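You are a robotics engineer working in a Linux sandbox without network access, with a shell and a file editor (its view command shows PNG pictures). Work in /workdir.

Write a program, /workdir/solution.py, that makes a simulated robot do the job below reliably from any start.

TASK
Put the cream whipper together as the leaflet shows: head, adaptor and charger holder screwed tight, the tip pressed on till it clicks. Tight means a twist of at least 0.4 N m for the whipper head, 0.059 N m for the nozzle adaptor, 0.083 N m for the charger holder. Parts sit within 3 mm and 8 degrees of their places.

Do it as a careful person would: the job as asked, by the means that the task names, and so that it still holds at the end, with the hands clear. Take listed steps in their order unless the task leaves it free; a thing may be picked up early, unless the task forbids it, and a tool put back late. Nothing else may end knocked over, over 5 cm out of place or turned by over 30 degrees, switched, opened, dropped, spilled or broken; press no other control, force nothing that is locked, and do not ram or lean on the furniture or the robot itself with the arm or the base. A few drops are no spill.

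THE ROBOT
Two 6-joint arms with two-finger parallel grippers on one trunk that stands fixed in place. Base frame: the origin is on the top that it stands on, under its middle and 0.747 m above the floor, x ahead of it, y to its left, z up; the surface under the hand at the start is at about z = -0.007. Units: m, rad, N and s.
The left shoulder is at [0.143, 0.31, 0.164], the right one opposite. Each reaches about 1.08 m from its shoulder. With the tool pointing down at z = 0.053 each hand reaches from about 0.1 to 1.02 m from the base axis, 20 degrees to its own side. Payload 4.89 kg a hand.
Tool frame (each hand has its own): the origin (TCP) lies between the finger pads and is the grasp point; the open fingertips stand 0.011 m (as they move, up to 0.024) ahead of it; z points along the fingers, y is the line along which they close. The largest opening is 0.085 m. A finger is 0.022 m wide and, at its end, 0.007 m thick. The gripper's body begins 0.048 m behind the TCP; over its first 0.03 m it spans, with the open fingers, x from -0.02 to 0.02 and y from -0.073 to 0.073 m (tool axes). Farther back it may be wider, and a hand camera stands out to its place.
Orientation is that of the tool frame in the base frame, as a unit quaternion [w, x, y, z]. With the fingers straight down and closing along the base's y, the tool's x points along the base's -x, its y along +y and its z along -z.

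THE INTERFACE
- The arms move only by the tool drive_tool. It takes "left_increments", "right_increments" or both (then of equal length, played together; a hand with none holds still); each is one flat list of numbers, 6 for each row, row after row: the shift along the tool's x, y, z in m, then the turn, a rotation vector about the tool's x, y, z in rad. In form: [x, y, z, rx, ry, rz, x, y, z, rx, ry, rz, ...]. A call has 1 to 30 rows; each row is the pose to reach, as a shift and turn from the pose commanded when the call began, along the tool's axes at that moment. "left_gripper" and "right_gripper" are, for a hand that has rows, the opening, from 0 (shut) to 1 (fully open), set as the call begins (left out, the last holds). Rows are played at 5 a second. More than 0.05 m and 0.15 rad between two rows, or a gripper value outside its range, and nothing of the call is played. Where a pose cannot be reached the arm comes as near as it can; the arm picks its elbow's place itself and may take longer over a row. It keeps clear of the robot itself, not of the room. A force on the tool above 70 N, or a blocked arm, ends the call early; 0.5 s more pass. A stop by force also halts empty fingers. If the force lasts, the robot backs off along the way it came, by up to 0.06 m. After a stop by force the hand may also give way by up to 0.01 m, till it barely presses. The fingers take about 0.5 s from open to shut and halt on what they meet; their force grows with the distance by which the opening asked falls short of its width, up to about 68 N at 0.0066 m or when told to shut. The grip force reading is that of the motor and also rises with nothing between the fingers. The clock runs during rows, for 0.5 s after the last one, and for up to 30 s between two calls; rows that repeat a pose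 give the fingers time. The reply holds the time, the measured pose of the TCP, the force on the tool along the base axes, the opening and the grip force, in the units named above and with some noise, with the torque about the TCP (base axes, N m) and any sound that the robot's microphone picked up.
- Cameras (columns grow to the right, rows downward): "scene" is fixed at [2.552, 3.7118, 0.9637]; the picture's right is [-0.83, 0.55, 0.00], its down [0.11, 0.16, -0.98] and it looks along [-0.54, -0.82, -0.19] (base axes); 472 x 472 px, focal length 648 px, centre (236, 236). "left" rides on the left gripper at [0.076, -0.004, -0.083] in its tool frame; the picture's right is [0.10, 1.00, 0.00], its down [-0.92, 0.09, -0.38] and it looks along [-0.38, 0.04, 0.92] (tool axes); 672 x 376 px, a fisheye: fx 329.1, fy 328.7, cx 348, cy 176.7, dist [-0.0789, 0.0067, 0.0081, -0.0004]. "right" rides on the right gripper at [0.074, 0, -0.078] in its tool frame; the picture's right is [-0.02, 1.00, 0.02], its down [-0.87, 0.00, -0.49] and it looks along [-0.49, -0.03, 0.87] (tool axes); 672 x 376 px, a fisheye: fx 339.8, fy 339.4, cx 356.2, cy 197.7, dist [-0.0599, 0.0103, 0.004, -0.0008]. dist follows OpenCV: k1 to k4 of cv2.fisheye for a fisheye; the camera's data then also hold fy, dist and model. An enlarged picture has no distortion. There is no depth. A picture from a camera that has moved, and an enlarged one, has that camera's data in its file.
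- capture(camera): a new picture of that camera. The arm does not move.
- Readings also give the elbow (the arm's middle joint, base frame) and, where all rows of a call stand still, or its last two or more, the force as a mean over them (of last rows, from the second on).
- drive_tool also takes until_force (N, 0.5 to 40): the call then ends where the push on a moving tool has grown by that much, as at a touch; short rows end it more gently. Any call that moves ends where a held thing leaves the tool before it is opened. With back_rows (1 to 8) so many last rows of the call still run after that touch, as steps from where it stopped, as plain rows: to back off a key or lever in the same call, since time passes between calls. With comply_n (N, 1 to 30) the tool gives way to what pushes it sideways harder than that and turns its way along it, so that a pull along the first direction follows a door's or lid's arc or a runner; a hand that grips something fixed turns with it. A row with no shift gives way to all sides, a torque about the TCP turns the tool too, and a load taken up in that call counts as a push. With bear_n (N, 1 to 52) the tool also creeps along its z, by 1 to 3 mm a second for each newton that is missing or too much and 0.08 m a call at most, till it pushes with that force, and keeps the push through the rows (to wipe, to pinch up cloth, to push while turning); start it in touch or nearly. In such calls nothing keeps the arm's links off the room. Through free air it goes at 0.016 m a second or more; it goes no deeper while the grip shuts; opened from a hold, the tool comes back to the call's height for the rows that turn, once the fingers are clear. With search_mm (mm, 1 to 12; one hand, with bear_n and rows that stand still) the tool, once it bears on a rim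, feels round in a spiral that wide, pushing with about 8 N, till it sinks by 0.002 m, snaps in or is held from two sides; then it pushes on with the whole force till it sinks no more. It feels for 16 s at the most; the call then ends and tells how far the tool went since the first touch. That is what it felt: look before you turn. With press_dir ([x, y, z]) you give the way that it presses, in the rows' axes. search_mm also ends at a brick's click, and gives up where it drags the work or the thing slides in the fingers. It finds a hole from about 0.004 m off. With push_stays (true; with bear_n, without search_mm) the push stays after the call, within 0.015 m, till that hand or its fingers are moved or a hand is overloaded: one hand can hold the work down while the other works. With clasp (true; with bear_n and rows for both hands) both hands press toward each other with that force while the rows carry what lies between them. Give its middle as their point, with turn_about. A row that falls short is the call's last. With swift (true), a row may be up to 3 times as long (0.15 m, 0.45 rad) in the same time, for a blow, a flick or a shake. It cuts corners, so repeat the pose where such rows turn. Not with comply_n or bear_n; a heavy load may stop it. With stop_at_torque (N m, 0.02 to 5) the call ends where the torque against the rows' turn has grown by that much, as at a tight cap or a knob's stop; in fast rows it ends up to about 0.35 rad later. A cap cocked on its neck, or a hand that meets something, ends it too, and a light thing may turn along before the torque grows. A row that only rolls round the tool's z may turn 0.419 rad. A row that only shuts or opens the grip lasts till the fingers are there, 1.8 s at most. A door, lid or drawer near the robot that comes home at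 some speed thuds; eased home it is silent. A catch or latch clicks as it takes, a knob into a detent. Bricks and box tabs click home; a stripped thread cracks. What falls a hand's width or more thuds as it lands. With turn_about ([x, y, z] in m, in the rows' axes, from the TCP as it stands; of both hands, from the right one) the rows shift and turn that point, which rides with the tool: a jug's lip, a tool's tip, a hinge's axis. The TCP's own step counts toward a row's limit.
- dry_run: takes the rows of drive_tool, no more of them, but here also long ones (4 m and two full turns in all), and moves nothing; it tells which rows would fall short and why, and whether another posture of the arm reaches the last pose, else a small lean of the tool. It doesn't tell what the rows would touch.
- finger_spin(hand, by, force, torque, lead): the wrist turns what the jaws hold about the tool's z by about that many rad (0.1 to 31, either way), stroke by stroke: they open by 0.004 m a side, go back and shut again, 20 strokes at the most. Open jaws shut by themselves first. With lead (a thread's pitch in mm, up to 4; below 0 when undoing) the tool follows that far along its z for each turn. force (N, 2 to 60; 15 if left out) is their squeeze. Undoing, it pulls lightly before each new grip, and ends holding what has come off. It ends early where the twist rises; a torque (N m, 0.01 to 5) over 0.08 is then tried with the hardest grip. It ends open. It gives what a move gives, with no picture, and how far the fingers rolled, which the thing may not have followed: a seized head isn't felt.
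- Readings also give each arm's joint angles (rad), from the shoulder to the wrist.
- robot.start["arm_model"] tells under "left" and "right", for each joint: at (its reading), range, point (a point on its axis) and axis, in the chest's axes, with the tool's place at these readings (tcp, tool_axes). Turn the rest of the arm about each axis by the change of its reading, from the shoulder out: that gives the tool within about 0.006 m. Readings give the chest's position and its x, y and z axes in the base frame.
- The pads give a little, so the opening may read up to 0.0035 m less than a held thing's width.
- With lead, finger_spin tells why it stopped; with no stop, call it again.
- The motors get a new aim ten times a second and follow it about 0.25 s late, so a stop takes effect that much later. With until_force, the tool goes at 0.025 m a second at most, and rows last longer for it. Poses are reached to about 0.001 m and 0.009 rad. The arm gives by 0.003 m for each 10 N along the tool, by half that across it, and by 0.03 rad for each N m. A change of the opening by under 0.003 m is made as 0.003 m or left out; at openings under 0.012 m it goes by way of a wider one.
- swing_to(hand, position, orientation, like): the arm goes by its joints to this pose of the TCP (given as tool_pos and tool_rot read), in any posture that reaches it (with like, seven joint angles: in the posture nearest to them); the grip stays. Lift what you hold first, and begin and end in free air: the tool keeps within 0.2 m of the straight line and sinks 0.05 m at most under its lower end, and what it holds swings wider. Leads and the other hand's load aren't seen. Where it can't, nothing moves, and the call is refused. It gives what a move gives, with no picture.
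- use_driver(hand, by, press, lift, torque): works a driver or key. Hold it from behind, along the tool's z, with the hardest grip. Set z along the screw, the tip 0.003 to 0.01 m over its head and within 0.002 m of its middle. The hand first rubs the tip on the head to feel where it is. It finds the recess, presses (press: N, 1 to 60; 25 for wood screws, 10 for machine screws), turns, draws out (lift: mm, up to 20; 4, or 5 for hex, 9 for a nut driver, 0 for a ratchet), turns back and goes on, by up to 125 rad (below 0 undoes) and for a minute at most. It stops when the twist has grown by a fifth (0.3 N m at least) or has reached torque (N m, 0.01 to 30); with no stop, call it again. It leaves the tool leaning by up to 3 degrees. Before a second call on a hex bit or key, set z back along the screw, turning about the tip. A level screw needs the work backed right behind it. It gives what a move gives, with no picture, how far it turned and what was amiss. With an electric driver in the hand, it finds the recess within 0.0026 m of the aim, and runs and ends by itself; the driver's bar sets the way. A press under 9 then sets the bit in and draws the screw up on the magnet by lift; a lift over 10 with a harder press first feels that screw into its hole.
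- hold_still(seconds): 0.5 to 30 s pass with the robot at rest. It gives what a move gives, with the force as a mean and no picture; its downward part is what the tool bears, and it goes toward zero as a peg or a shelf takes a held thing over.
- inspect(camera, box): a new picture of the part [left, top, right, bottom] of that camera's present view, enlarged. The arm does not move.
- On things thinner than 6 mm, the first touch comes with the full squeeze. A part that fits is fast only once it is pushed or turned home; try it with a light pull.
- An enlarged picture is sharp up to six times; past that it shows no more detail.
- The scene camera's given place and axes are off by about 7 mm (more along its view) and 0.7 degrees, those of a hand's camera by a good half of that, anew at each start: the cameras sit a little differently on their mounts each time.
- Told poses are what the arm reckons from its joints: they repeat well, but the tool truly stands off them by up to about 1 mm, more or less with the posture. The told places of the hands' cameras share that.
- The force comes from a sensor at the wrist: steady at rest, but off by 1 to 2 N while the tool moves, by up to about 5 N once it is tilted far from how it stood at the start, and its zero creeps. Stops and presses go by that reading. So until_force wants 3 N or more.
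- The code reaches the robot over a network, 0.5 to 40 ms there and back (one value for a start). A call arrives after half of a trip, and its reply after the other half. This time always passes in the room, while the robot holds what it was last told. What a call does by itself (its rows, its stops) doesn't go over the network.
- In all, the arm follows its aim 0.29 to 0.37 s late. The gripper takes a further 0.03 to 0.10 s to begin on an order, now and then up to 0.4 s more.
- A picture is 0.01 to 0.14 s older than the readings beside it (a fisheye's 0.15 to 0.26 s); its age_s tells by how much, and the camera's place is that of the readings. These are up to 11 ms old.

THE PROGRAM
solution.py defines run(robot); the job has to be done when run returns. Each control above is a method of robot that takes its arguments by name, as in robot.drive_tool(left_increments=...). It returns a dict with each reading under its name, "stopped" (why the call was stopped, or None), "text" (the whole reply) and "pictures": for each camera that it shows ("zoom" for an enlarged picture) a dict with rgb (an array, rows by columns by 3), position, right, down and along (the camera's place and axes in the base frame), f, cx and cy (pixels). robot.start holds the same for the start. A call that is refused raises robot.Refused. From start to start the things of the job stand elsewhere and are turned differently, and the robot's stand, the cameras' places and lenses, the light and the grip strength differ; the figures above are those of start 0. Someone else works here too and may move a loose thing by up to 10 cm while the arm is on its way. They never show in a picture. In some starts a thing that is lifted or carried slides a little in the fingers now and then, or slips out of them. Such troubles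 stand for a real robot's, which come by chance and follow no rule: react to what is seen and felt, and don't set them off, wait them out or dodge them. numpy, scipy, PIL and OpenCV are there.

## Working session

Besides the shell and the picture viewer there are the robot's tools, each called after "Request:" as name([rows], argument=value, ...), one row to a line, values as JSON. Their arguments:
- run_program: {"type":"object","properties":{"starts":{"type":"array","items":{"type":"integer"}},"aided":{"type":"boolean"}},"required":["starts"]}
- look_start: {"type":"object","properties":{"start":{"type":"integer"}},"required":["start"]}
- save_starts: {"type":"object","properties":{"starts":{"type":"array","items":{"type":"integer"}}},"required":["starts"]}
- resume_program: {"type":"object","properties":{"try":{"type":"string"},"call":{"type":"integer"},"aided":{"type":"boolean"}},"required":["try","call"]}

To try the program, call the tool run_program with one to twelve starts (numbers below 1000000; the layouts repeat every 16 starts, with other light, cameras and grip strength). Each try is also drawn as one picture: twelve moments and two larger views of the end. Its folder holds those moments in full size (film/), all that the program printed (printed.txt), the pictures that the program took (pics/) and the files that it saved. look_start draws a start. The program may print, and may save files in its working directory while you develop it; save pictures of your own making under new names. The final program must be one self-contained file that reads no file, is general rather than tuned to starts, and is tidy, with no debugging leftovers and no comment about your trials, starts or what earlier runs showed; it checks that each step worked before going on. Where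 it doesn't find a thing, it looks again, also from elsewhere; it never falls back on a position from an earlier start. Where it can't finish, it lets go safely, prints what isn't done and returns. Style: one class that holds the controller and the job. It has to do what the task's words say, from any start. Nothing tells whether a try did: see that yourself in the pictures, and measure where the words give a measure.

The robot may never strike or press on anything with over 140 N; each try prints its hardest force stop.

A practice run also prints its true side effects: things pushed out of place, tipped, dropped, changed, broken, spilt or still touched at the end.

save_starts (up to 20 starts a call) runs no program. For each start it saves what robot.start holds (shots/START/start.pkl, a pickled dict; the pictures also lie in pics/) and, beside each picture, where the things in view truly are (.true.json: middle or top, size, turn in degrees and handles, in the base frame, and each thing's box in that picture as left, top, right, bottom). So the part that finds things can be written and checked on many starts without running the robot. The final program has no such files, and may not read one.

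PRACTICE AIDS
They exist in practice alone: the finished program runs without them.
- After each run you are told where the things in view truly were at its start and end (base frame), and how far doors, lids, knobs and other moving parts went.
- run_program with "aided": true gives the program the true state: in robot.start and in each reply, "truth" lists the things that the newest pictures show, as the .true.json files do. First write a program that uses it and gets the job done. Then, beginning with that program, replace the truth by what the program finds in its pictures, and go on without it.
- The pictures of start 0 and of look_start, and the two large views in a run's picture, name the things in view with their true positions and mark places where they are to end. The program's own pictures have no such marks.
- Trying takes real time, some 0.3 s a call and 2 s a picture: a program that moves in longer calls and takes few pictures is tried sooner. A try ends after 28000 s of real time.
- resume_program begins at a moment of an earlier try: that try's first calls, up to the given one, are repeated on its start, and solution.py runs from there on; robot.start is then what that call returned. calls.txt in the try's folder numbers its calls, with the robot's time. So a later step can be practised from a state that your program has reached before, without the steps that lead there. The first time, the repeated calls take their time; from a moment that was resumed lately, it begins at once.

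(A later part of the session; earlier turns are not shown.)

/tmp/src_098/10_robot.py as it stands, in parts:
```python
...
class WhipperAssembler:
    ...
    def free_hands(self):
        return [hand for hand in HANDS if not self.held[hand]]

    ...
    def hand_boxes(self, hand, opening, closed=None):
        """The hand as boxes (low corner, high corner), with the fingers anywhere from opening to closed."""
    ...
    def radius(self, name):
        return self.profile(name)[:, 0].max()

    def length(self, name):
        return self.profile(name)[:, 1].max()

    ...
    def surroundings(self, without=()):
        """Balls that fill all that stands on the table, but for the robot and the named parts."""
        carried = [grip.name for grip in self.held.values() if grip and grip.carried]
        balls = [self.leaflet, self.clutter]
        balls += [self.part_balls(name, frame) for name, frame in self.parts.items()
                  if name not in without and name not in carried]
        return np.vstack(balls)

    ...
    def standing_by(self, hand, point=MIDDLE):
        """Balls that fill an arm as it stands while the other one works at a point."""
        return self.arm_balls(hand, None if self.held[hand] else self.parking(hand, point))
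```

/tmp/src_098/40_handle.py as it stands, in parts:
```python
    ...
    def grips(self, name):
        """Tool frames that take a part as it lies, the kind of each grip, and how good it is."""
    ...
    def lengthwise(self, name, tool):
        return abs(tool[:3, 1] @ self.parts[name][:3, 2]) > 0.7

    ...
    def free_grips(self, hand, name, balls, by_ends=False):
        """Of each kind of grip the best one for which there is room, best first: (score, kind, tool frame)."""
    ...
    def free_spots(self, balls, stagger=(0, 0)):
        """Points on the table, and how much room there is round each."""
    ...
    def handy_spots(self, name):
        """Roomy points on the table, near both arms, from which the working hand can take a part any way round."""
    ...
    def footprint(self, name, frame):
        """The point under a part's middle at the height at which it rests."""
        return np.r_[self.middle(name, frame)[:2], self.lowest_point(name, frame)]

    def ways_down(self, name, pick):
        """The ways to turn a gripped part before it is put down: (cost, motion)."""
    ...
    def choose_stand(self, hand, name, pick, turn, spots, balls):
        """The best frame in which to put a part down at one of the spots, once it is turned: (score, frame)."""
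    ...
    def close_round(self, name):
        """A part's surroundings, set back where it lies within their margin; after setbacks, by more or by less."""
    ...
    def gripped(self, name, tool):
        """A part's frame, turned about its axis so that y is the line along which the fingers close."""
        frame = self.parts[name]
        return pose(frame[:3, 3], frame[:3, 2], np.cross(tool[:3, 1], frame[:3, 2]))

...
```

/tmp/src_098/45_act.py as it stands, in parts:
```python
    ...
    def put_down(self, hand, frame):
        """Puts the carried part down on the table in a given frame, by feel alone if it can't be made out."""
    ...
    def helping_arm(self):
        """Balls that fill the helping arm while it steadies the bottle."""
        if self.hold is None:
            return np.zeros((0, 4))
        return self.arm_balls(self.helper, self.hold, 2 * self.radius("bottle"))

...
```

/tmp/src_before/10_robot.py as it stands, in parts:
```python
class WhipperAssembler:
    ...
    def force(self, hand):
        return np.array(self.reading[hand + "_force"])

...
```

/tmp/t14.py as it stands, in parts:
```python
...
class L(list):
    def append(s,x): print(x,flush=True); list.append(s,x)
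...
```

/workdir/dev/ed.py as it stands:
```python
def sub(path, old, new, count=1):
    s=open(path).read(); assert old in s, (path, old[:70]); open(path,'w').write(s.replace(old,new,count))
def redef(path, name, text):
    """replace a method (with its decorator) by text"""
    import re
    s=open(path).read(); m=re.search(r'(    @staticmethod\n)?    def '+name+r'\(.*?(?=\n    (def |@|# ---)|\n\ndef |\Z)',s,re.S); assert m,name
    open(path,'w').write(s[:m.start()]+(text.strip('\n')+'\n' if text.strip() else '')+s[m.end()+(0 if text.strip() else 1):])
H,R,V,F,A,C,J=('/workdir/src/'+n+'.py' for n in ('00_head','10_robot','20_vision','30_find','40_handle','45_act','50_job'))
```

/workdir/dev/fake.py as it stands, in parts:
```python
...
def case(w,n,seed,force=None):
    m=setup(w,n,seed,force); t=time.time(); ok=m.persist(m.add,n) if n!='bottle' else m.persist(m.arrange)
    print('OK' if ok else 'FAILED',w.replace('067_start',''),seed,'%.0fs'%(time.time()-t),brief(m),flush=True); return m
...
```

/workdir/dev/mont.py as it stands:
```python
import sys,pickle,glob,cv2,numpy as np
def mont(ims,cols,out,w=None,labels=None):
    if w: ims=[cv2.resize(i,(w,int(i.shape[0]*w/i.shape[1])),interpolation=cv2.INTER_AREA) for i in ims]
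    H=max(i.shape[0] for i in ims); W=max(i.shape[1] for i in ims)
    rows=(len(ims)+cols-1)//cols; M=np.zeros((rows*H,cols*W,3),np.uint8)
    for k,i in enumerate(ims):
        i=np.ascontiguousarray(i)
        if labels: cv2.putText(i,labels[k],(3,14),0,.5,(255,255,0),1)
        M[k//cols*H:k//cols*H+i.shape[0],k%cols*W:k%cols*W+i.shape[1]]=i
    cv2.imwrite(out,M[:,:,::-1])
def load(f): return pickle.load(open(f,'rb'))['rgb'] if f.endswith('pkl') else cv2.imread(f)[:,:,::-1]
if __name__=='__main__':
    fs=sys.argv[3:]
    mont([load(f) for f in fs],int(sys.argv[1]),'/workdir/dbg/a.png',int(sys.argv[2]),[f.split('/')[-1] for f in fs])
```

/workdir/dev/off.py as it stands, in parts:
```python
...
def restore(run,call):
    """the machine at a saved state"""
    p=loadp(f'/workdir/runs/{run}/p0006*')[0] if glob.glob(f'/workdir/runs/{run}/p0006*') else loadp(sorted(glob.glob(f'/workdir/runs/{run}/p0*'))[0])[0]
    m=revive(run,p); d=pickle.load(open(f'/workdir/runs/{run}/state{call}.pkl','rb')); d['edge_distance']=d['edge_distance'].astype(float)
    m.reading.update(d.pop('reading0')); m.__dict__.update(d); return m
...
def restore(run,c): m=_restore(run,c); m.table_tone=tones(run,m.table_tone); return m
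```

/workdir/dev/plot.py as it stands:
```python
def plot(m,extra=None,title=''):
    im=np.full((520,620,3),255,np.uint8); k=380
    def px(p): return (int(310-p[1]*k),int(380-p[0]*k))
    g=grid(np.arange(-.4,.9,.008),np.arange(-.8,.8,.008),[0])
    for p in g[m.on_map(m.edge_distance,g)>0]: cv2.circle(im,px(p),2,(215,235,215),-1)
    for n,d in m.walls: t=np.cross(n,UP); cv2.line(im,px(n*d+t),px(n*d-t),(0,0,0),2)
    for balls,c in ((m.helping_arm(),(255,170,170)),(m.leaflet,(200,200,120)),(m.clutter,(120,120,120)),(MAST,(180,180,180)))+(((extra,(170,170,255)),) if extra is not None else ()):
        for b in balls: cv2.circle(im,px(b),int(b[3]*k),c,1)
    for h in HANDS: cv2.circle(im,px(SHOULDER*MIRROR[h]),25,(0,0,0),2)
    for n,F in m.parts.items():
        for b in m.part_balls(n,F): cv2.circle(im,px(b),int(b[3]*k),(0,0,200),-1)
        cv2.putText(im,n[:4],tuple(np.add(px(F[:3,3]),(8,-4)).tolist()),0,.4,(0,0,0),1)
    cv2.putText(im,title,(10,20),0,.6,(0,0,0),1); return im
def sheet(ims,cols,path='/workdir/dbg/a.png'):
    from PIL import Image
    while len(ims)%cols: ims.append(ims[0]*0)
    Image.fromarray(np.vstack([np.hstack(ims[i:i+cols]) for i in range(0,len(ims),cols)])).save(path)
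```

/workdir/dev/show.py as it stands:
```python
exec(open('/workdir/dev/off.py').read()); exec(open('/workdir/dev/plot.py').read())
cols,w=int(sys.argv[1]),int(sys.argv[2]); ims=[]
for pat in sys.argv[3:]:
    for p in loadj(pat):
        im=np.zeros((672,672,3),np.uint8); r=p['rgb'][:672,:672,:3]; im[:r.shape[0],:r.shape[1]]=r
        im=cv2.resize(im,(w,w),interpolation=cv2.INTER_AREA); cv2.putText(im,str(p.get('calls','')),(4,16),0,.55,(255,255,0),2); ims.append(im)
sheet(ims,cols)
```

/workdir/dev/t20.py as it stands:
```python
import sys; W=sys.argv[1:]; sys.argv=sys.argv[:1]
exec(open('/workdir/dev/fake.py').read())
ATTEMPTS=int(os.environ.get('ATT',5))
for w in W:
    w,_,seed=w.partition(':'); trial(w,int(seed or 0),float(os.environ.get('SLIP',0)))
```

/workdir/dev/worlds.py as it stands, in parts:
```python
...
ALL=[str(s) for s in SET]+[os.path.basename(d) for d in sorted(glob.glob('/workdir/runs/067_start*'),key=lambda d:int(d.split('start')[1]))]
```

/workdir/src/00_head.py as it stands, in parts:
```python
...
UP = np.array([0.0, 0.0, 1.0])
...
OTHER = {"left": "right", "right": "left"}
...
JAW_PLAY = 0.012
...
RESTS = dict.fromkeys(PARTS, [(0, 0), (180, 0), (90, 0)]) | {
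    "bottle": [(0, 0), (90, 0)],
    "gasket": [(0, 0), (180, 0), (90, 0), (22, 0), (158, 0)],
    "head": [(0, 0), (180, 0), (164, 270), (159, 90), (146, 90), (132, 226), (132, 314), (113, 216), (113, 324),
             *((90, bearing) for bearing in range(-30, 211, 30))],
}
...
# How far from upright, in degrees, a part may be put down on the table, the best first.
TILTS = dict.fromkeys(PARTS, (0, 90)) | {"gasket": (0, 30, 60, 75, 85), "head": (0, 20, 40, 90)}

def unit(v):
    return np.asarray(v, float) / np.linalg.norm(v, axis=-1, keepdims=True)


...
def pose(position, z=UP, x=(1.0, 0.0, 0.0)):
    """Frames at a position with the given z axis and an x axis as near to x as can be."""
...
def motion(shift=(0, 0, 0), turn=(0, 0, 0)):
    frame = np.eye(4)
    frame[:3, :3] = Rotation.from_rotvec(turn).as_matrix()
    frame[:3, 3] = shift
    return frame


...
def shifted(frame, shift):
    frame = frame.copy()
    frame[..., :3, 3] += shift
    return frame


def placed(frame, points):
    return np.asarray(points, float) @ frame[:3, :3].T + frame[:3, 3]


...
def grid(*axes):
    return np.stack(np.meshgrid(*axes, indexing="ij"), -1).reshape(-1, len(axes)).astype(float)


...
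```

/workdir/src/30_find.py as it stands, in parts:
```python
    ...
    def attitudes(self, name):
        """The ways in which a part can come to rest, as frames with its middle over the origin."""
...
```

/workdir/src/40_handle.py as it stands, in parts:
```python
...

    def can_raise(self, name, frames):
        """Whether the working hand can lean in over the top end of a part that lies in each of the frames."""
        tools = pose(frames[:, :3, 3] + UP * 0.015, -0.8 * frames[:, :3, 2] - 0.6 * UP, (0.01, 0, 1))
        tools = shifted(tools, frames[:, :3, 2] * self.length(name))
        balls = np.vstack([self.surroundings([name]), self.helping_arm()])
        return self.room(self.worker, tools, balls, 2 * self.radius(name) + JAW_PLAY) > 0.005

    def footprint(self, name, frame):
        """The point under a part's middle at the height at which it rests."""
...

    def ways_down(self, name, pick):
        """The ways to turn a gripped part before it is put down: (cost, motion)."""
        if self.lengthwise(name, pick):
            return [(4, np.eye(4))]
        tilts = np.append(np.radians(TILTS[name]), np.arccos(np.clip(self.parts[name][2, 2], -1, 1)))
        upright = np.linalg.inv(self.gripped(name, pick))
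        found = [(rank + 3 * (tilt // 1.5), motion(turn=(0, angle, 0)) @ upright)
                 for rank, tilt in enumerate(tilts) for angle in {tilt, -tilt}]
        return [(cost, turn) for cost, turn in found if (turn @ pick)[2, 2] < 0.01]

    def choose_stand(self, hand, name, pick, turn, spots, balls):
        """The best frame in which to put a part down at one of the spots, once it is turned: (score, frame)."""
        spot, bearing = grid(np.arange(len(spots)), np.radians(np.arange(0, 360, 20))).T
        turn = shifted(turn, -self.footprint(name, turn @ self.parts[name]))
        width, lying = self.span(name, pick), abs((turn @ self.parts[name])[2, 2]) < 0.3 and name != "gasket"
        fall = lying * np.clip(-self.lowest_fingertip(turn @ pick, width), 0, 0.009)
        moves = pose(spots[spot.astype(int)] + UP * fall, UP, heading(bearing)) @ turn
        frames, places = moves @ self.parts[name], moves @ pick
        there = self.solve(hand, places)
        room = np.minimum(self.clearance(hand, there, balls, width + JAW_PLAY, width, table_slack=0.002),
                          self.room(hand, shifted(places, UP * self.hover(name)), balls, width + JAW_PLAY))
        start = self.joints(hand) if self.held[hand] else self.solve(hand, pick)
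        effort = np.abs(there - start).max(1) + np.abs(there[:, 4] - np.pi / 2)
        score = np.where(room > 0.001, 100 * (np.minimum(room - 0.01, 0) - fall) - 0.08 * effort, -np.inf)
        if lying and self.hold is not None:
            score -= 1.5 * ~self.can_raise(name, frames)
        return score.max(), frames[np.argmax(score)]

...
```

```bash
cd /workdir/dev; cat fake.py; cat two.sh fk.sh
```

```text
"""kinematic stand-in for the robot: exercises planning and control flow only"""
exec(open('/workdir/dev/worlds.py').read())
import traceback
def mm(v): return '(' + ' '.join('%.0f' % (x * 1e3) for x in np.ravel(v)) + ')'
class Fake(WhipperAssembler):
    def __init__(s,w,seed=0,slip=0.0,force=None):
        super().__init__(SimpleNamespace(start=pickle.load(open('/workdir/shots/0/start.pkl','rb'))))
        s.__dict__.update(world(w)); s.true=dict(s.parts); s.rng=np.random.default_rng(seed); s.slip=slip; s.events=[]; s.calls=0; s.between={h:0 for h in HANDS}; s.force=dict(force or {}); s.worst=1
        for h in HANDS: s.put(h,s.solve(h,pose(LOOKOUT*MIRROR[h],-UP,(-1,0,0)))[0])
    def put(s,h,q):
        F=s.skeleton(h,q)[0][0]; s.reading[h+'_joint angles']=np.insert(q,2,0); s.reading[h+'_tool_pos']=F[:3,3]; s.reading[h+'_tool_rot']=np.roll(Rotation.from_matrix(F[:3,:3]).as_quat(),1)
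    def call(s,control,**k):
        global JOINT_LOW,JOINT_HIGH
        s.calls+=1
        if control=='drive_tool':
            h='left' if 'left_increments' in k else 'right'; T=s.tool(h); A=motion(k.get('turn_about',(0,0,0)))
            if h+'_gripper' in k:
                w=k[h+'_gripper']*OPEN; s.reading[h+'_grip_width']=max(w,s.between[h])
                if w>s.between[h]: s.between[h]=0
            keep=JOINT_LOW,JOINT_HIGH; JOINT_LOW=JOINT_LOW-[.2,.2,.1,.2,.3,.07]; JOINT_HIGH=JOINT_HIGH+[.2,.2,.05,.2,.3,.07]
            for row in np.reshape(k[h+'_increments'],(-1,6)):
                F=T@A@motion(row[:3],row[3:])@np.linalg.inv(A); Q=[q for f in (1,-1) for q in s.solve(h,F,f) if not np.isnan(q[0])]
                q=min(Q,key=lambda q:np.abs(q-s.joints(h)).max()) if Q else None
                if q is None or np.abs(q-s.joints(h)).max()>.7: s.events.append('UNREACH '+'<'.join(f.name for f in traceback.extract_stack()[::-1][2:6])); break
                s.put(h,q)
            JOINT_LOW,JOINT_HIGH=keep
            if 'stop_at_torque' in k: s.turns=getattr(s,'turns',0)+1; return {'stopped':s.turns%8==0,'text':''}
        return {'stopped':None,'text':'stopped'}
    def grasp(s,h,n,carried=False):
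        s.between[h]=s.span(n,s.tool(h))*(.45 if n=='gasket' else 1); super().grasp(h,n,carried)
        if carried: s.will=s.rng.random()<s.slip or n in s.force
    def release(s,h):
        n=s.held[h].name; super().release(h); s.true[n]=s.parts[n].copy()
        if traceback.extract_stack()[-2].name in('put_down','recover'):
            F=s.parts[n]; c=np.r_[s.middle(n,F)[:2],s.table]; z=F[2,2]
            up={'gasket':np.sign(z+1e-3),'head':1 if z>.7 else -1 if z<-.7 else 0}.get(n,np.round(z*.55))
            if not up: s.true[n]=shifted(F,UP*(s.table-s.lowest_point(n,F)))
            if up: s.true[n]=pose(c+UP*(up<0)*s.length('valve port' if n=='head' else n),UP*up,np.cross(F[:3,1],UP*up) if abs(F[2,1])<.7 else F[:3,0])
    def follow(s,h,route):
        g=s.held[h]
        if g and g.carried and s.will:
            s.will=False; route=route[:max(3,int(len(route)*s.rng.uniform(.1,.95)))]; super().follow(h,route); n=g.name
            s.drop(n,s.tool(h)[:3,3]); s.between[h]=0; s.reading[h+'_grip_width']=0; raise RuntimeError('slip')
        super().follow(h,route)
    def drop(s,n,at):
        kinds={}
        for a in s.attitudes(n): kinds.setdefault(tuple(a[2,:3].round(2)),[]).append(a)
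        if n=='gasket': kinds={k:v for k,v in kinds.items() if abs(k[2])>.99}
        elif n!='head' and n not in s.force and s.rng.random()<.8: kinds={k:v for k,v in kinds.items() if abs(k[2])<.1}
        if n in s.force: kinds={k:v for k,v in kinds.items() if abs(k[2]-s.force[n])<.2}
        L=s.leaflet[:,:3].reshape(22,17,3); LF=pose(L[0,0],UP,L[0,-1]-L[0,0]); ext=seen_from(LF,L[-1,-1]); b=np.vstack([MAST,s.surroundings([n])])
        for _ in range(200):
            p=np.r_[at[:2],s.table]+heading(s.rng.uniform(0,7))*s.rng.uniform(.01,.18)
            A=list(kinds.values())[s.rng.integers(len(kinds))]; A=A[s.rng.integers(len(A))]
            def gap(p): a=s.part_balls(n,shifted(A,p)); return (np.linalg.norm(a[:,None,:3]-b[:,:3],axis=2)-a[:,3:]-b[:,3]).min()
            x,y,_=seen_from(LF,p)
            if x>-.01 and -.05<y/ext[1]<1.05:
                p=p-LF[:3,0]*x
                while gap(p)<-.004: p=p-LF[:3,0]*.002
                p=p-LF[:3,0]*s.rng.uniform(0,.06)
            if gap(p)>-.004 and s.on_map(s.edge_distance,p)>.01 and (s.floor(s.part_balls(n,shifted(A,p))[:,:3])==s.table).all() and all(p@w<d for w,d in s.walls): break
        F=shifted(A,p); s.force.pop(n,0); s.true[n]=F; s.events.append('slip %s %s up=%s gap %.0f'%(n,mm(p[:2]),F[2,:3].round(1),gap(p)*1e3))
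    def touch(s,h,d,speed=0):
        who=traceback.extract_stack()[-2].name
        if who=='set_on' and s.rng.random()<float(os.environ.get('MISS',0)): s.lower(h,s.foot_above(h,0)-.0025); return True
        s.lower(h,s.foot_above(h,1) if who=='set_on' else d-{'feel_top':.005,'put_down':.004,'settle':.005,'recover':0,'drag':.006}[who]); return True
    def twist(s,h): return 1.0*bool(s.held[h])
    def zoom(s,h,p,r): s.calls+=1; return SimpleNamespace(tool=s.tool(h))
    def look(s,h): s.calls+=1; return SimpleNamespace(tool=s.tool(h))
    def rule_out(s,v,b): pass
    def fit_part(s,v,n,F,*a,**k): return SimpleNamespace(frame=F.copy(),quality=1.0,all_round=1.0,scale=s.scale)
    def sightings(s,n,V):
        p=np.r_[s.middle(n,s.true[n])[:2],s.table]; return [p] if np.linalg.norm((V[0].tool[:3,3]-p)[:2])<.4 else []
    def recognise(s,n,V,p): return SimpleNamespace(frame=s.true[n].copy(),all_round=1.0*(np.linalg.norm((s.middle(n,s.true[n])-p)[:2])<.025),scale=s.scale)
    def relocate(s,n,spots=None):
        s.events.append('reloc '+n); super().relocate(n,spots); s.events[-1]+=' -> %s %.1f'%(mm(s.parts[n][:2,3]),s.parts[n][2,2])
    def drag(s,n):
        h,T,sh=c=s.choose_drag(n) or (None,)*3; s.choose_drag=lambda n: h and c
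        try: super().drag(n)
        finally: del s.choose_drag
        F=s.true[n]; s.true[n]=shifted(F@motion(turn=UP*(np.cross(UP,sh)@F[:3,2])*.5/s.radius(n)*(abs(F[2,2])<.1)),sh*.7); s.events.insert(-1,'drag %s lean %.0f'%(mm(sh[:2]),np.degrees(np.arccos(-T[2,2]))))
    def weigh_sites(s,*a): r=super().weigh_sites(*a); s.merits.append('%.1f'%r); return r
    def choose_site(s):
        s.merits=[]; t=time.time(); r=super().choose_site(); s.events.append('site %s %s %.0fs [%s]'%(r and s.helper,r and mm(s.site[:2]),time.time()-t,' '.join(k+'*%d'%len(list(g)) for k,g in itertools.groupby(s.merits)))); return r
    def report(s,e):
        if not isinstance(e,RuntimeError): raise e
        if str(e)!='slip': s.events.append('!! %s [%s]'%(e,'<'.join(f.name for f in traceback.extract_tb(e.__traceback__)[::-1][:-1])))
    def job(s):
        ok=all(s.persist(s.add,n) for n in PARTS[1:]); return s.persist(s.clear_away) and ok
def trial(w,seed=0,slip=0.0,force=None):
    m=Fake(w,seed,slip,force); t=time.time(); ok=m.job(); ev=[(k,len(list(g))) for k,g in itertools.groupby(m.events)]
    print(w,seed,'OK' if ok else 'FAILED',m.calls,'calls %.0fs'%(time.time()-t),'|',' | '.join(k+(' x%d'%n if n>1 else '') for k,n in ev),flush=True); return m
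def brief(m): return ' | '.join(k+(' x%d'%n if n>1 else '') for k,n in [(k,len(list(g))) for k,g in itertools.groupby([e for e in m.events if not re.fullmatch('reloc \\w+|site .*',e)])]).replace('relocate<relocate<','').replace('<add]',']')
def setup(w,n,seed,force=None):
    m=Fake(w,seed,0,force); f=f'/tmp/S{w}.pkl'
    if not os.path.exists(f): m.choose_site(); pickle.dump({k:getattr(m,k) for k in ('helper','worker','site','hold')},open(f,'wb'))
    m.__dict__.update(pickle.load(open(f,'rb'))); at=m.parts[n][:3,3]+(m.site-m.parts[n][:3,3])*m.rng.uniform()
    if n!='bottle':
        m.note('bottle',pose(m.site))
        for k in PARTS[1:PARTS.index(n)]:
            m.note(k,pose(m.seat(k,2),UP,heading(m.rng.uniform(0,7)))); m.fitted[k]=np.linalg.inv(m.parts['bottle'])@m.parts[k]
        m.put(m.worker,m.parking(m.worker)); m.put(m.helper,m.hold); m.grasp(m.helper,'bottle'); m.true=dict(m.parts)
    m.drop(n,at); m.parts[n]=m.true[n].copy(); return m
def case(w,n,seed,force=None):
    m=setup(w,n,seed,force); t=time.time(); ok=m.persist(m.add,n) if n!='bottle' else m.persist(m.arrange)
    print('OK' if ok else 'FAILED',w.replace('067_start',''),seed,'%.0fs'%(time.time()-t),brief(m),flush=True); return m
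if __name__=='__main__' and len(sys.argv)>3 and sys.argv[3]=='cases':
    ATTEMPTS=5; names=sys.argv[4].split(',') if len(sys.argv)>4 else PARTS
    for i in range(int(sys.argv[2])+int(sys.argv[1]),10**6,2):
        r=np.random.default_rng(i); case(ALL[r.integers(len(ALL))],names[r.integers(len(names))],i)
elif __name__=='__main__' and len(sys.argv)>1:
    part,seed,slip=int(sys.argv[1]),int(sys.argv[2]),float(sys.argv[3])
    for i,w in enumerate(ALL):
        if i%2==part: trial(w,seed+i,slip,eval(sys.argv[4]) if len(sys.argv)>4 else None)
#!/bin/bash
cd /workdir/dev; export OMP_NUM_THREADS=1 OPENBLAS_NUM_THREADS=1; a=(); b=(); i=0
for w in "$@"; do if ((i++%2)); then b+=($w); else a+=($w); fi; done
(timeout ${T:-560} python3 t20.py "${a[@]}" > /tmp/f0.txt 2>&1 & timeout ${T:-560} python3 t20.py "${b[@]}" > /tmp/f1.txt 2>&1; wait)
cat /tmp/f0.txt /tmp/f1.txt | sed 's/relocate<relocate<//g; s/<add\]/]/g; s/067_start//; s/| reloc bottle -> ([^)]*) 1.0//; s/ -> ([^)]*) [-0-9.]*//g; s/| reloc //g' > /tmp/f.txt
#!/bin/bash
cd /workdir/dev; export OMP_NUM_THREADS=1 OPENBLAS_NUM_THREADS=1
(timeout ${T:-560} python3 fake.py 0 "$@" > /tmp/f0.txt 2>&1 & timeout ${T:-560} python3 fake.py 1 "$@" > /tmp/f1.txt 2>&1; wait)
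cat /tmp/f0.txt /tmp/f1.txt | sed 's/relocate<relocate<//g; s/<add\]/]/g; s/067_start//; s/| reloc bottle -> ([^)]*) 1.0//' > /tmp/f.txt
```

```bash
cd /workdir/dev; cat > h3.py <<'E'
exec(open('off.py').read())
m=restore('098_start230',339)
A=m.attitudes('head')[::18]
for (t,b),F in zip(RESTS['head'],A):
    m.parts['head']=F=shifted(F,(.39,-.11,m.table))
    T,k,me=m.grips('head'); ax=np.degrees(np.arccos(np.clip(-T[:,:3,2]@F[:3,2],-1,1))); ok=ax<122
    yb=np.degrees(np.arctan2(F[1,1],F[0,1])); zb=np.degrees(np.arctan2(F[1,2],F[0,2]))
    brg=(np.degrees(np.arctan2(T[:,1,2],T[:,0,2]))-yb)%360; lean=np.degrees(np.arccos(-T[:,2,2]))
    print(t,b,'n',len(T),'raising',ok.sum(),'min lean %.0f'%lean[ok].min() if ok.any() else '', 'axis brg %.0f'%((zb-yb)%360),sorted(set((brg[ok]//15*15).astype(int).tolist())),'min ax %.0f'%ax.min() if len(T) else '')
m=restore('098_start230',339)
for h in m.free_hands():
    balls=np.vstack([m.close_round('head'),m.standing_by(OTHER[h])]); F=m.parts['head']; print(F[:3,1])
    for s,k,T in m.free_grips(h,'head',balls): print(h,'%.2f'%s,'ax %.0f'%np.degrees(np.arccos(-T[:3,2]@F[:3,2])),T[:3,2].round(2),[c for c,_ in m.ways_down('head',T)])
E
python3 h3.py
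```

```text
0 0 n 490 raising 490 min lean 0 axis brg 354 [0, 15, 30, 45, 135, 150, 165, 180, 195, 210, 225, 315, 330, 345, 360] min ax 0
180 0 n 630 raising 140 min lean 60 axis brg 90 [0, 15, 30, 45, 135, 150, 165, 180, 195, 210, 225, 315, 330, 345] min ax 120
164 270 n 602 raising 140 min lean 44 axis brg 180 [0, 15, 30, 45, 300, 315, 330, 360] min ax 105
159 90 n 630 raising 168 min lean 39 axis brg 0 [120, 135, 150, 180, 195, 210, 225] min ax 90
146 90 n 580 raising 204 min lean 26 axis brg 0 [105, 120, 135, 150, 180, 195, 210, 225, 240] min ax 90
132 226 n 484 raising 202 min lean 12 axis brg 235 [0, 15, 30, 45, 300, 315, 330, 345] min ax 75
132 314 n 484 raising 202 min lean 12 axis brg 125 [0, 15, 30, 45, 300, 315, 330, 345] min ax 75
113 216 n 210 raising 114 min lean 15 axis brg 254 [0, 15, 30, 45, 60, 300, 315, 345] min ax 45
113 324 n 210 raising 114 min lean 15 axis brg 106 [0, 30, 45, 285, 300, 315, 330, 345] min ax 45
90 -30 n 146 raising 110 min lean 15 axis brg 90 [0, 15, 45, 60, 270, 285, 300, 330, 360] min ax 30
90 0 n 0 raising 0  axis brg 90 [] 
90 30 n 146 raising 110 min lean 15 axis brg 90 [105, 120, 150, 165, 180, 195, 225, 240, 255] min ax 30
90 60 n 316 raising 240 min lean 0 axis brg 90 [0, 45, 60, 75, 90, 105, 120, 150, 165, 180, 195, 225, 240, 255, 270, 285, 300] min ax 30
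90 90 n 376 raising 284 min lean 0 axis brg 135 [15, 45, 60, 90, 105, 135, 150, 165, 195, 210, 225, 240, 270, 285, 300, 315, 330, 345] min ax 30
90 120 n 316 raising 240 min lean 0 axis brg 270 [0, 45, 60, 75, 90, 105, 120, 150, 180, 195, 225, 240, 270, 285, 300, 345] min ax 30
90 150 n 146 raising 110 min lean 15 axis brg 270 [90, 105, 120, 150, 180, 195, 225, 240] min ax 30
90 180 n 0 raising 0  axis brg 270 [] 
90 210 n 146 raising 110 min lean 15 axis brg 270 [0, 15, 45, 60, 75, 285, 300, 330, 345, 360] min ax 30
[-0.4805  0.877   0.    ]
right 1.87 ax 180 [ 0.05  0.03 -1.  ] [np.float64(6.0), np.float64(6.0), np.float64(10.0), np.float64(10.0)]
right 1.87 ax 180 [ 0.05  0.03 -1.  ] [np.float64(6.0), np.float64(6.0), np.float64(10.0), np.float64(10.0)]
right 1.84 ax 165 [ 0.17 -0.2  -0.96] [np.float64(6.0), np.float64(10.0), np.float64(10.0)]
right 1.84 ax 165 [ 0.17 -0.2  -0.96] [np.float64(6.0), np.float64(10.0), np.float64(10.0)]
right 1.79 ax 150 [ 0.28 -0.42 -0.86] [np.float64(6.0), np.float64(10.0), np.float64(10.0)]
right 1.79 ax 150 [ 0.28 -0.42 -0.86] [np.float64(6.0), np.float64(10.0), np.float64(10.0)]
right 1.78 ax 165 [-0.08  0.25 -0.96] [np.float64(6.0), np.float64(10.0), np.float64(10.0)]
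right 1.78 ax 165 [-0.08  0.25 -0.96] [np.float64(6.0), np.float64(10.0), np.float64(10.0)]
right 1.70 ax 150 [ 0.28 -0.42 -0.86] [np.float64(6.0), np.float64(10.0), np.float64(10.0)]
right 1.70 ax 135 [ 0.37 -0.6  -0.71] [np.float64(6.0), np.float64(10.0), np.float64(10.0)]
right 1.70 ax 135 [ 0.37 -0.6  -0.71] [np.float64(6.0), np.float64(10.0), np.float64(10.0)]
right 1.70 ax 135 [ 0.37 -0.6  -0.71] [np.float64(6.0), np.float64(10.0), np.float64(10.0)]
right 1.67 ax 150 [-0.2   0.46 -0.86] [np.float64(6.0), np.float64(10.0), np.float64(10.0)]
right 1.67 ax 150 [-0.2   0.46 -0.86] [np.float64(6.0), np.float64(10.0), np.float64(10.0)]
right 1.67 ax 165 [ 0.17 -0.2  -0.96] [np.float64(6.0), np.float64(10.0), np.float64(10.0)]
right 1.65 ax 180 [ 0.05  0.03 -1.  ] [np.float64(6.0), np.float64(6.0), np.float64(10.0), np.float64(10.0)]
right 1.61 ax 165 [-0.08  0.25 -0.96] [np.float64(6.0), np.float64(10.0), np.float64(10.0)]
right 1.59 ax 150 [-0.2   0.46 -0.86] [np.float64(6.0), np.float64(10.0), np.float64(10.0)]
right 1.57 ax 135 [ 0.37 -0.6  -0.71] [np.float64(6.0), np.float64(10.0), np.float64(10.0)]
right 1.54 ax 135 [-0.31  0.64 -0.71] [np.float64(6.0), np.float64(10.0), np.float64(10.0)]
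right 1.54 ax 135 [-0.31  0.64 -0.71] [np.float64(6.0), np.float64(10.0), np.float64(10.0)]
right 1.54 ax 135 [-0.31  0.64 -0.71] [np.float64(6.0), np.float64(10.0), np.float64(10.0)]
right 1.47 ax 150 [ 0.28 -0.42 -0.86] [np.float64(6.0), np.float64(10.0), np.float64(10.0)]
right 1.42 ax 180 [ 0.05  0.03 -1.  ] [np.float64(6.0), np.float64(6.0), np.float64(10.0), np.float64(10.0)]
right 1.41 ax 135 [-0.31  0.64 -0.71] [np.float64(6.0), np.float64(10.0), np.float64(10.0)]
right 1.40 ax 120 [-0.39  0.77 -0.5 ] [np.float64(2.0), np.float64(6.0), np.float64(10.0), np.float64(10.0)]
right 1.40 ax 120 [-0.39  0.77 -0.5 ] [np.float64(2.0), np.float64(6.0), np.float64(10.0), np.float64(10.0)]
right 1.40 ax 120 [-0.39  0.77 -0.5 ] [np.float64(2.0), np.float64(6.0), np.float64(10.0), np.float64(10.0)]
right 1.39 ax 165 [ 0.17 -0.2  -0.96] [np.float64(6.0), np.float64(10.0), np.float64(10.0)]
right 1.37 ax 120 [-0.39  0.77 -0.5 ] [np.float64(2.0), np.float64(6.0), np.float64(10.0), np.float64(10.0)]
right 1.36 ax 150 [-0.2   0.46 -0.86] [np.float64(6.0), np.float64(10.0), np.float64(10.0)]
right 1.33 ax 165 [-0.08  0.25 -0.96] [np.float64(6.0), np.float64(10.0), np.float64(10.0)]
right 1.29 ax 135 [ 0.37 -0.6  -0.71] [np.float64(6.0), np.float64(10.0), np.float64(10.0)]
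right 1.23 ax 120 [-0.39  0.77 -0.5 ] [np.float64(2.0), np.float64(6.0), np.float64(10.0), np.float64(10.0)]
right 1.20 ax 150 [ 0.28 -0.42 -0.86] [np.float64(6.0), np.float64(10.0), np.float64(10.0)]
right 1.17 ax 165 [ 0.17 -0.2  -0.96] [np.float64(6.0), np.float64(10.0), np.float64(10.0)]
right 1.14 ax 135 [-0.31  0.64 -0.71] [np.float64(6.0), np.float64(10.0), np.float64(10.0)]
right 1.10 ax 165 [-0.08  0.25 -0.96] [np.float64(6.0), np.float64(10.0), np.float64(10.0)]
right 1.08 ax 150 [-0.2   0.46 -0.86] [np.float64(6.0), np.float64(10.0), np.float64(10.0)]
right 0.39 ax 120 [-0.22 -0.82 -0.53] [np.float64(2.0), np.float64(6.0), np.float64(10.0), np.float64(10.0)]
```

```bash
cd /workdir/dev; cat > h4.py <<'E'
exec(open('off.py').read())
for run,c in (('098_start230',339),('098_start232',299),('098_start230',536)):
  m=restore(run,c); spots=m.handy_spots('head'); print(run,spots[:,:2].round(2).tolist())
  allsp,room=m.free_spots(np.vstack([m.surroundings(['head']),m.helping_arm()])); allsp=allsp[room>.06]; print(len(allsp))
  for h in m.free_hands():
    balls=np.vstack([m.close_round('head'),m.standing_by(OTHER[h])]); F=m.parts['head']
    for s,k,T in m.free_grips(h,'head',balls):
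        for cost,turn in m.ways_down('head',T):
            if cost<5:
                t2=shifted(turn,-m.footprint('head',turn@F))@T
                low=min(placed(t2,grid(*b.T))[:,2].min() for b in m.hand_boxes(h,.07,.057))
                print(h,'%.2f'%s,k,'ax %.0f'%np.degrees(np.arccos(-T[:3,2]@F[:3,2])),'x_z %.2f'%T[2,0],'tcp z %.0f'%(t2[2,3]*1e3),'z_z %.2f'%t2[2,2],'low %.0f'%(low*1e3),m.choose_stand(h,'head',T,turn,spots,balls)[0],m.choose_stand(h,'head',T,turn,allsp,balls)[0])
E
python3 h4.py
```

```text
098_start230 [[0.34, 0.0], [0.38, -0.03], [0.38, 0.04], [0.34, 0.04], [0.34, -0.03], [0.38, 0.07], [0.34, -0.1], [0.31, -0.1]]
166
right 1.40 81 ax 120 x_z 0.86 tcp z 34 z_z -0.17 low -49 -inf -inf
right 1.40 82 ax 120 x_z 0.86 tcp z 38 z_z -0.17 low -46 -inf -inf
right 1.40 83 ax 120 x_z 0.86 tcp z 41 z_z -0.17 low -42 -inf -inf
right 1.37 84 ax 120 x_z 0.86 tcp z 45 z_z -0.17 low -39 -inf -inf
right 1.23 80 ax 120 x_z 0.86 tcp z 31 z_z -0.17 low -53 -inf -inf
right 0.39 40 ax 120 x_z -0.85 tcp z 22 z_z -0.17 low -19 -inf -inf
098_start232 [[0.2, 0.04], [0.17, 0.0], [0.45, 0.07], [0.59, -0.17], [0.2, 0.07], [0.24, 0.04], [0.59, -0.14], [0.17, -0.03]]
244
left 0.89 81 ax 120 x_z 0.86 tcp z 33 z_z -0.17 low -62 -inf -inf
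left 0.83 82 ax 120 x_z 0.86 tcp z 37 z_z -0.17 low -59 -inf -inf
left 0.78 83 ax 120 x_z 0.86 tcp z 41 z_z -0.17 low -55 -inf -inf
left 0.76 80 ax 120 x_z 0.86 tcp z 30 z_z -0.17 low -66 -inf -inf
left 0.69 84 ax 120 x_z 0.86 tcp z 44 z_z -0.17 low -52 -inf -inf
098_start230 [[0.34, 0.0], [0.38, -0.03], [0.38, 0.04], [0.34, 0.04], [0.34, -0.03], [0.38, 0.07], [0.34, -0.1], [0.31, -0.1]]
166
right 1.43 81 ax 120 x_z 0.86 tcp z 25 z_z -0.17 low -58 -inf -inf
right 1.43 82 ax 120 x_z 0.86 tcp z 29 z_z -0.17 low -55 -inf -inf
right 1.43 83 ax 120 x_z 0.86 tcp z 32 z_z -0.17 low -51 -inf -inf
right 1.31 84 ax 120 x_z 0.87 tcp z 36 z_z -0.17 low -48 -inf -inf
right 1.26 80 ax 120 x_z 0.86 tcp z 22 z_z -0.17 low -62 -inf -inf
```

```bash
cd /workdir/dev; cat > e.py <<'E'
exec(open('ed.py').read())
sub(H,'"head": (0, 20, 40, 90)}','"head": (0, 20, 40, 55, 164)}')
redef(A,'ways_down','''
    def ways_down(self, name, pick):
        """The ways to turn a gripped part before it is put down: (cost, motion). A tilted head leans on its lever."""
        if self.lengthwise(name, pick):
            return [(4, np.eye(4))]
        tilts = np.append(np.radians(TILTS[name]), np.arccos(np.clip(self.parts[name][2, 2], -1, 1)))
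        upright = np.linalg.inv(self.gripped(name, pick))
        found = [(rank + 3 * (tilt // 1.5), motion(turn=(0, angle, 0)) @ upright)
                 for rank, tilt in enumerate(tilts) for angle in {tilt, -tilt}]
        return [(cost, turn) for cost, turn in found
                if (turn @ pick)[2, 2] < 0.01 and (name != "head" or (turn @ self.parts[name])[2, 1] < 0.1)]
''')
redef(A,'can_raise','''
    def can_raise(self, name, frames):
        """Whether the working hand can lean in over the top end of a part that lies in each of the frames."""
        along = -0.8 * unit(frames[:, :3, 2] * [1, 1, 0]) - 0.6 * UP
        tools = pose(frames[:, :3, 3] + frames[:, :3, 2] * self.length(name) + UP * 0.015, along, (0.01, 0, 1))
        balls = np.vstack([self.surroundings([name]), self.helping_arm()])
        return self.room(self.worker, tools, balls, 2 * self.radius(name) + JAW_PLAY) > 0.005
''')
sub(A,'''        if lying and self.hold is not None:''','''        if (lying or -0.99 < frames[0, 2, 2] < 0) and self.hold is not None:''')
sub('fake.py',"""'head':1 if z>.7 else -1 if z<-.7 else 0}""","""'head':1 if z>.5 else -1 if z<-.99 else 0}""")
sub('fake.py',"""        if n in s.force: kinds={k:v for k,v in kinds.items() if abs(k[2]-s.force[n])<.2}""","""        if n in s.force: kinds={k:v for i,(k,v) in enumerate(kinds.items()) if (i==s.force[n][0] if isinstance(s.force[n],list) else abs(k[2]-s.force[n])<.2)}""")
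sub('fake.py',"""    def drag(s,n):""","""    def put_down(s,h,F): s.events.append('put %.0f'%np.degrees(np.arccos(F[2,2].clip(-1,1)))); super().put_down(h,F)
    def drag(s,n):""")
E
python3 e.py; cat > u4.py <<'E'
import sys; part=int(sys.argv[1]); sys.argv=sys.argv[:1]
exec(open('/workdir/dev/fake.py').read())
ATTEMPTS=3
for i in range(part,40,2):
    case(ALL[(i*5+3)%len(ALL)],'head',100+i,{'head':[(1,1,2,1,4,5,7,8,1,3)[i%10]]})
E
export OMP_NUM_THREADS=1 OPENBLAS_NUM_THREADS=1; (timeout 560 python3 u4.py 0 > /tmp/f0.txt 2>&1 & timeout 560 python3 u4.py 1 > /tmp/f1.txt 2>&1; wait); cat /tmp/f0.txt /tmp/f1.txt | cut -c1-330
```

```text
OK 4 100 6s slip head (144 -68) up=[ 0.  0. -1.] gap 38 | put 164 -> (416 -39) -1.0 | put 40 -> (380 -35) 1.0
OK 100 102 6s slip head (322 114) up=[-0.  -0.3 -1. ] gap -1 | put 164 -> (453 -37) -1.0 | put 40 -> (415 -105) 1.0
OK 1 104 6s slip head (379 68) up=[ 0.   0.6 -0.8] gap 7 | put 164 -> (448 312) -1.0 | put 40 -> (450 315) 1.0
OK 98 106 5s slip head (438 -137) up=[-0.7 -0.5 -0.4] gap 26 | put 164 -> (307 211) -1.0 | put 55 -> (380 280) 1.0
OK 110 108 7s slip head (338 114) up=[ 0.  0. -1.] gap 14 | put 164 -> (244 -105) -1.0 | put 55 -> (310 -525) 1.0
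OK 14 110 8s slip head (188 56) up=[ 0.  0. -1.] gap -3 | put 164 -> (271 -174) -1.0 | put 55 -> (170 -35) 1.0
OK 107 112 3s slip head (322 -256) up=[-0.  -0.3 -1. ] gap 44 | put 40 -> (380 -280) 1.0
OK 11 114 6s slip head (109 -38) up=[ 0.   0.6 -0.8] gap 29 | put 164 -> (383 -212) -1.0 | put 55 -> (135 -140) 1.0
OK 104 116 4s slip head (351 60) up=[-0.7 -0.5 -0.4] gap 8 | put 40 -> (205 35) 1.0
OK 8 118 7s slip head (549 -33) up=[ 0.  0. -1.] gap 28 | put 164 -> (166 -35) -1.0 | put 55 -> (205 35) 1.0
OK 102 120 9s slip head (191 138) up=[ 0.  0. -1.] gap 43 | put 164 -> (342 37) -1.0 | put 40 -> (345 -0) 1.0
OK 4 122 13s slip head (88 3) up=[-0.  -0.3 -1. ] gap 3 | drag (20 -35) lean 0 | reloc head -> (102 -25) -1.0 | put 164 -> (418 -72) -1.0 | put 55 -> (415 -35) 1.0
OK 100 124 9s slip head (196 90) up=[ 0.   0.6 -0.8] gap -1 | put 164 -> (348 -34) -1.0 | put 40 -> (380 -70) 1.0
OK 1 126 4s slip head (522 304) up=[-0.7 -0.5 -0.4] gap 32 | put 20 -> (345 280) 1.0
OK 98 128 6s slip head (286 -238) up=[ 0.  0. -1.] gap 17 | put 164 -> (418 -1) -1.0 | put 55 -> (380 210) 1.0
OK 110 130 7s slip head (192 99) up=[ 0.  0. -1.] gap 15 | put 164 -> (244 -141) -1.0 | put 40 -> (415 -490) 1.0
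OK 14 132 4s slip head (289 -134) up=[-0.  -0.3 -1. ] gap 3 | put 55 -> (345 -455) 1.0
OK 107 134 5s slip head (97 -63) up=[ 0.   0.6 -0.8] gap 29 | put 164 -> (382 -283) -1.0 | put 40 -> (380 -315) 1.0
OK 11 136 4s slip head (361 -192) up=[-0.7 -0.5 -0.4] gap 41 | put 20 -> (380 -280) 1.0
OK 104 138 3s slip head (198 -158) up=[ 0.  0. -1.] gap 81 | put 55 -> (170 0) 1.0
OK 12 101 3s slip head (296 -78) up=[ 0.  0. -1.] gap 29 | put 55 -> (520 -245) 1.0
OK 105 103 3s slip head (203 -254) up=[ 0.  0. -1.] gap 58 | put 55 -> (380 -280) 1.0
OK 9 105 3s slip head (285 11) up=[-0.5 -0.5 -0.7] gap 2 | put 55 -> (380 -280) 1.0
OK 103 107 3s slip head (87 -71) up=[ 0.7 -0.5 -0.4] gap 5 | put 20 -> (275 -70) 1.0
OK 7 109 5s slip head (249 -96) up=[ 0.   0.4 -0.9] gap 77 | put 164 -> (279 -106) -1.0 | put 40 -> (275 -70) 1.0
OK 101 111 3s slip head (130 -188) up=[ 0.  0. -1.] gap 19 | put 55 -> (555 -280) 1.0
OK 3 113 6s slip head (205 -71) up=[ 0.  0. -1.] gap 1 | put 164 -> (279 -0) -1.0 | put 55 -> (135 -0) 1.0
OK 99 115 3s slip head (143 -51) up=[-0.5 -0.5 -0.7] gap 66 | put 40 -> (415 -245) 1.0
OK 0 117 3s slip head (209 27) up=[ 0.7 -0.5 -0.4] gap 5 | put 55 -> (555 280) 1.0
OK 96 119 6s slip head (357 32) up=[ 0.   0.4 -0.9] gap 7 | put 164 -> (453 173) -1.0 | put 55 -> (345 420) 1.0
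OK 108 121 6s slip head (268 -162) up=[ 0.  0. -1.] gap -2 | put 164 -> (516 -245) -1.0 | put 55 -> (625 -280) 1.0
OK 12 123 5s slip head (115 31) up=[ 0.  0. -1.] gap 34 | put 55 -> (625 -280) 1.0
OK 105 125 3s slip head (305 -105) up=[-0.5 -0.5 -0.7] gap -3 | put 40 -> (345 -280) 1.0
OK 9 127 4s slip head (136 -42) up=[ 0.7 -0.5 -0.4] gap 46 | put 55 -> (415 -315) 1.0
OK 103 129 6s slip head (379 -64) up=[ 0.   0.4 -0.9] gap 27 | put 164 -> (414 -136) -1.0 | put 40 -> (275 -70) 1.0
OK 7 131 4s slip head (183 -41) up=[ 0.  0. -1.] gap 17 | put 55 -> (275 -70) 1.0
OK 101 133 8s slip head (186 24) up=[ 0.  0. -1.] gap 8 | put 164 -> (446 -245) -1.0 | put 55 -> (555 -245) 1.0
OK 3 135 4s slip head (382 -41) up=[-0.5 -0.5 -0.7] gap 6 | put 40 -> (450 -210) 1.0
OK 99 137 5s slip head (175 111) up=[ 0.7 -0.5 -0.4] gap 87 | put 20 -> (135 -35) 1.0
OK 0 139 6s slip head (412 197) up=[ 0.   0.4 -0.9] gap 35 | put 164 -> (416 171) -1.0 | put 55 -> (415 385) 1.0
```

```bash
cd /workdir; awk -F'[# ]' '$2>=200' runs/098_start224/log.txt | cut -c1-230 | head -40; ls runs/098_start224 | grep "p02[0-2]"; cd dev; python3 show.py 2 600 '098_start224/p02[0-2]*examine*'
```

```text
#210 examine gasket (172.3 400.4 -6.6) x27 [0.62, 0.22, 0.18, 0.16, 0.18, 0.63] ERR (0.1 0.1 0.1) tilt 0/0 scale 1.004
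#210 DUMPED gasket [ 0. -0.  1.] (161.1 404.1 -6.6) ERR (0.1 0.1 0.1) tilt 0/0
#210 ===== dump gasket True sim 402s real 432s
#210 RELOCATE gasket
#210 DRAG left gasket at (161.1 404.1 -1.9) axis [0. 0. 1.] by (38.6 -10.4 0.0) z [-0.73  0.42 -0.54] y [ 0.68  0.39 -0.61]
#211    . L {'left_gripper': 0.0} [] (226.7 400.4 158.3) F [-0.3, 0.7, 0.0] M [-0.1, -0.03, 0.06] w 0.0
#215    . L {'until_force': 4} ['stopped in row 9 (left hand): the force on the tool changed by as much as was asked'] (188.8 396.2 24.7) F [0.4, 1.6, 2.9] M [-0.13, 0.03, 0.21] w 0.0
#216    . L {'until_force': 20} [] (227.6 386.2 22.4) F [0.4, 1.7, 0.8] M [-0.15, -0.02, 0.21] w 0.0
#227 examine gasket (182.4 398.4 -6.6) x27 [0.44, 0.23, 0.19, 0.2, 0.21, 0.61] ERR (-0.5 0.6 0.4) tilt 1/0 scale 1.004
#227 RELOCATE gasket
#227 !! SETBACK RuntimeError('no hand gets at the gasket') drag<relocate<bring<add<persist
#228 RELOCATE gasket
#228 !! SETBACK RuntimeError('no hand gets at the gasket') drag<relocate<bring<add<persist
#229 RELOCATE gasket
#229 !! SETBACK RuntimeError('no hand gets at the gasket') drag<relocate<bring<add<persist
#261 examine gasket (168.0 401.6 -6.6) x20 [0.44, 0.27, 0.22, 0.23, 0.21, 0.51] ERR (0.3 0.4 0.1) tilt 0/0 scale 1.004
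#261 SITE True right ('(204.4 -33.8 -6.6)', '(204.4 -33.8 -6.6)', array([ 1.24,  0.4 ,  2.64,  1.47, -2.19, -0.  ])) 3s
#261 RELOCATE gasket
#261 DRAG left gasket at (160.3 404.4 -1.9) axis [0. 0. 1.] by (38.6 -10.4 0.0) z [-0.73  0.42 -0.54] y [-0.68 -0.39  0.61]
#264    . L {'left_gripper': 0.0} [] (131.1 114.8 624.8) F [0.1, -0.2, -0.3] M [0.02, 0.01, -0.01] w 0.0
#268    . L {'until_force': 4} ['stopped in row 9 (left hand): the force on the tool changed by as much as was asked'] (188.7 397.1 24.6) F [1.0, 1.5, 3.1] M [-0.13, 0.07, 0.25] w 0.0
#269    . L {'until_force': 20} [] (226.5 386.9 22.2) F [0.6, 2.0, 1.4] M [-0.21, -0.06, 0.25] w 0.0
#280 examine gasket (181.5 398.7 -6.6) x18 [0.41, 0.17, 0.2, 0.2, 0.2, 0.5] ERR (1.1 0.4 0.1) tilt 0/0 scale 1.004
#280 RELOCATE gasket
#280 DRAG left gasket at (160.1 404.4 -1.9) axis [0. 0. 1.] by (38.6 -10.4 0.0) z [-0.73  0.42 -0.54] y [ 0.68  0.39 -0.61]
#283    . L {'left_gripper': 0.0} [] (38.0 109.1 624.3) F [0.8, 0.1, -0.1] M [0.0, 0.11, -0.01] w 0.0
#287    . L {'until_force': 4} ['stopped in row 9 (left hand): the force on the tool changed by as much as was asked'] (187.5 396.4 24.8) F [0.2, 1.6, 3.2] M [-0.09, 0.03, 0.21] w 0.0
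#288    . L {'until_force': 20} [] (225.2 385.8 22.3) F [0.5, 1.1, 0.6] M [-0.07, 0.02, 0.15] w 0.0
#299 examine gasket (181.3 398.7 -6.6) x25 [0.43, 0.25, 0.23, 0.24, 0.22, 0.59] ERR (-0.8 1.0 0.3) tilt 1/0 scale 1.004
#299 RELOCATE gasket
#299 !! SETBACK RuntimeError('no hand gets at the gasket') drag<relocate<bring<add<persist
#300 RELOCATE gasket
#300 !! SETBACK RuntimeError('no hand gets at the gasket') drag<relocate<bring<add<persist
#300 ===== add gasket False sim 611s real 659s
#304 ===== clear_away True sim 623s real 669s
p0200_search_gasket.pkl
p0203_search_gasket.pkl
p0206_examine_gasket.pkl
p0210_examine_gasket.pkl
p0223_examine_gasket.pkl
p0227_examine_gasket.pkl
```

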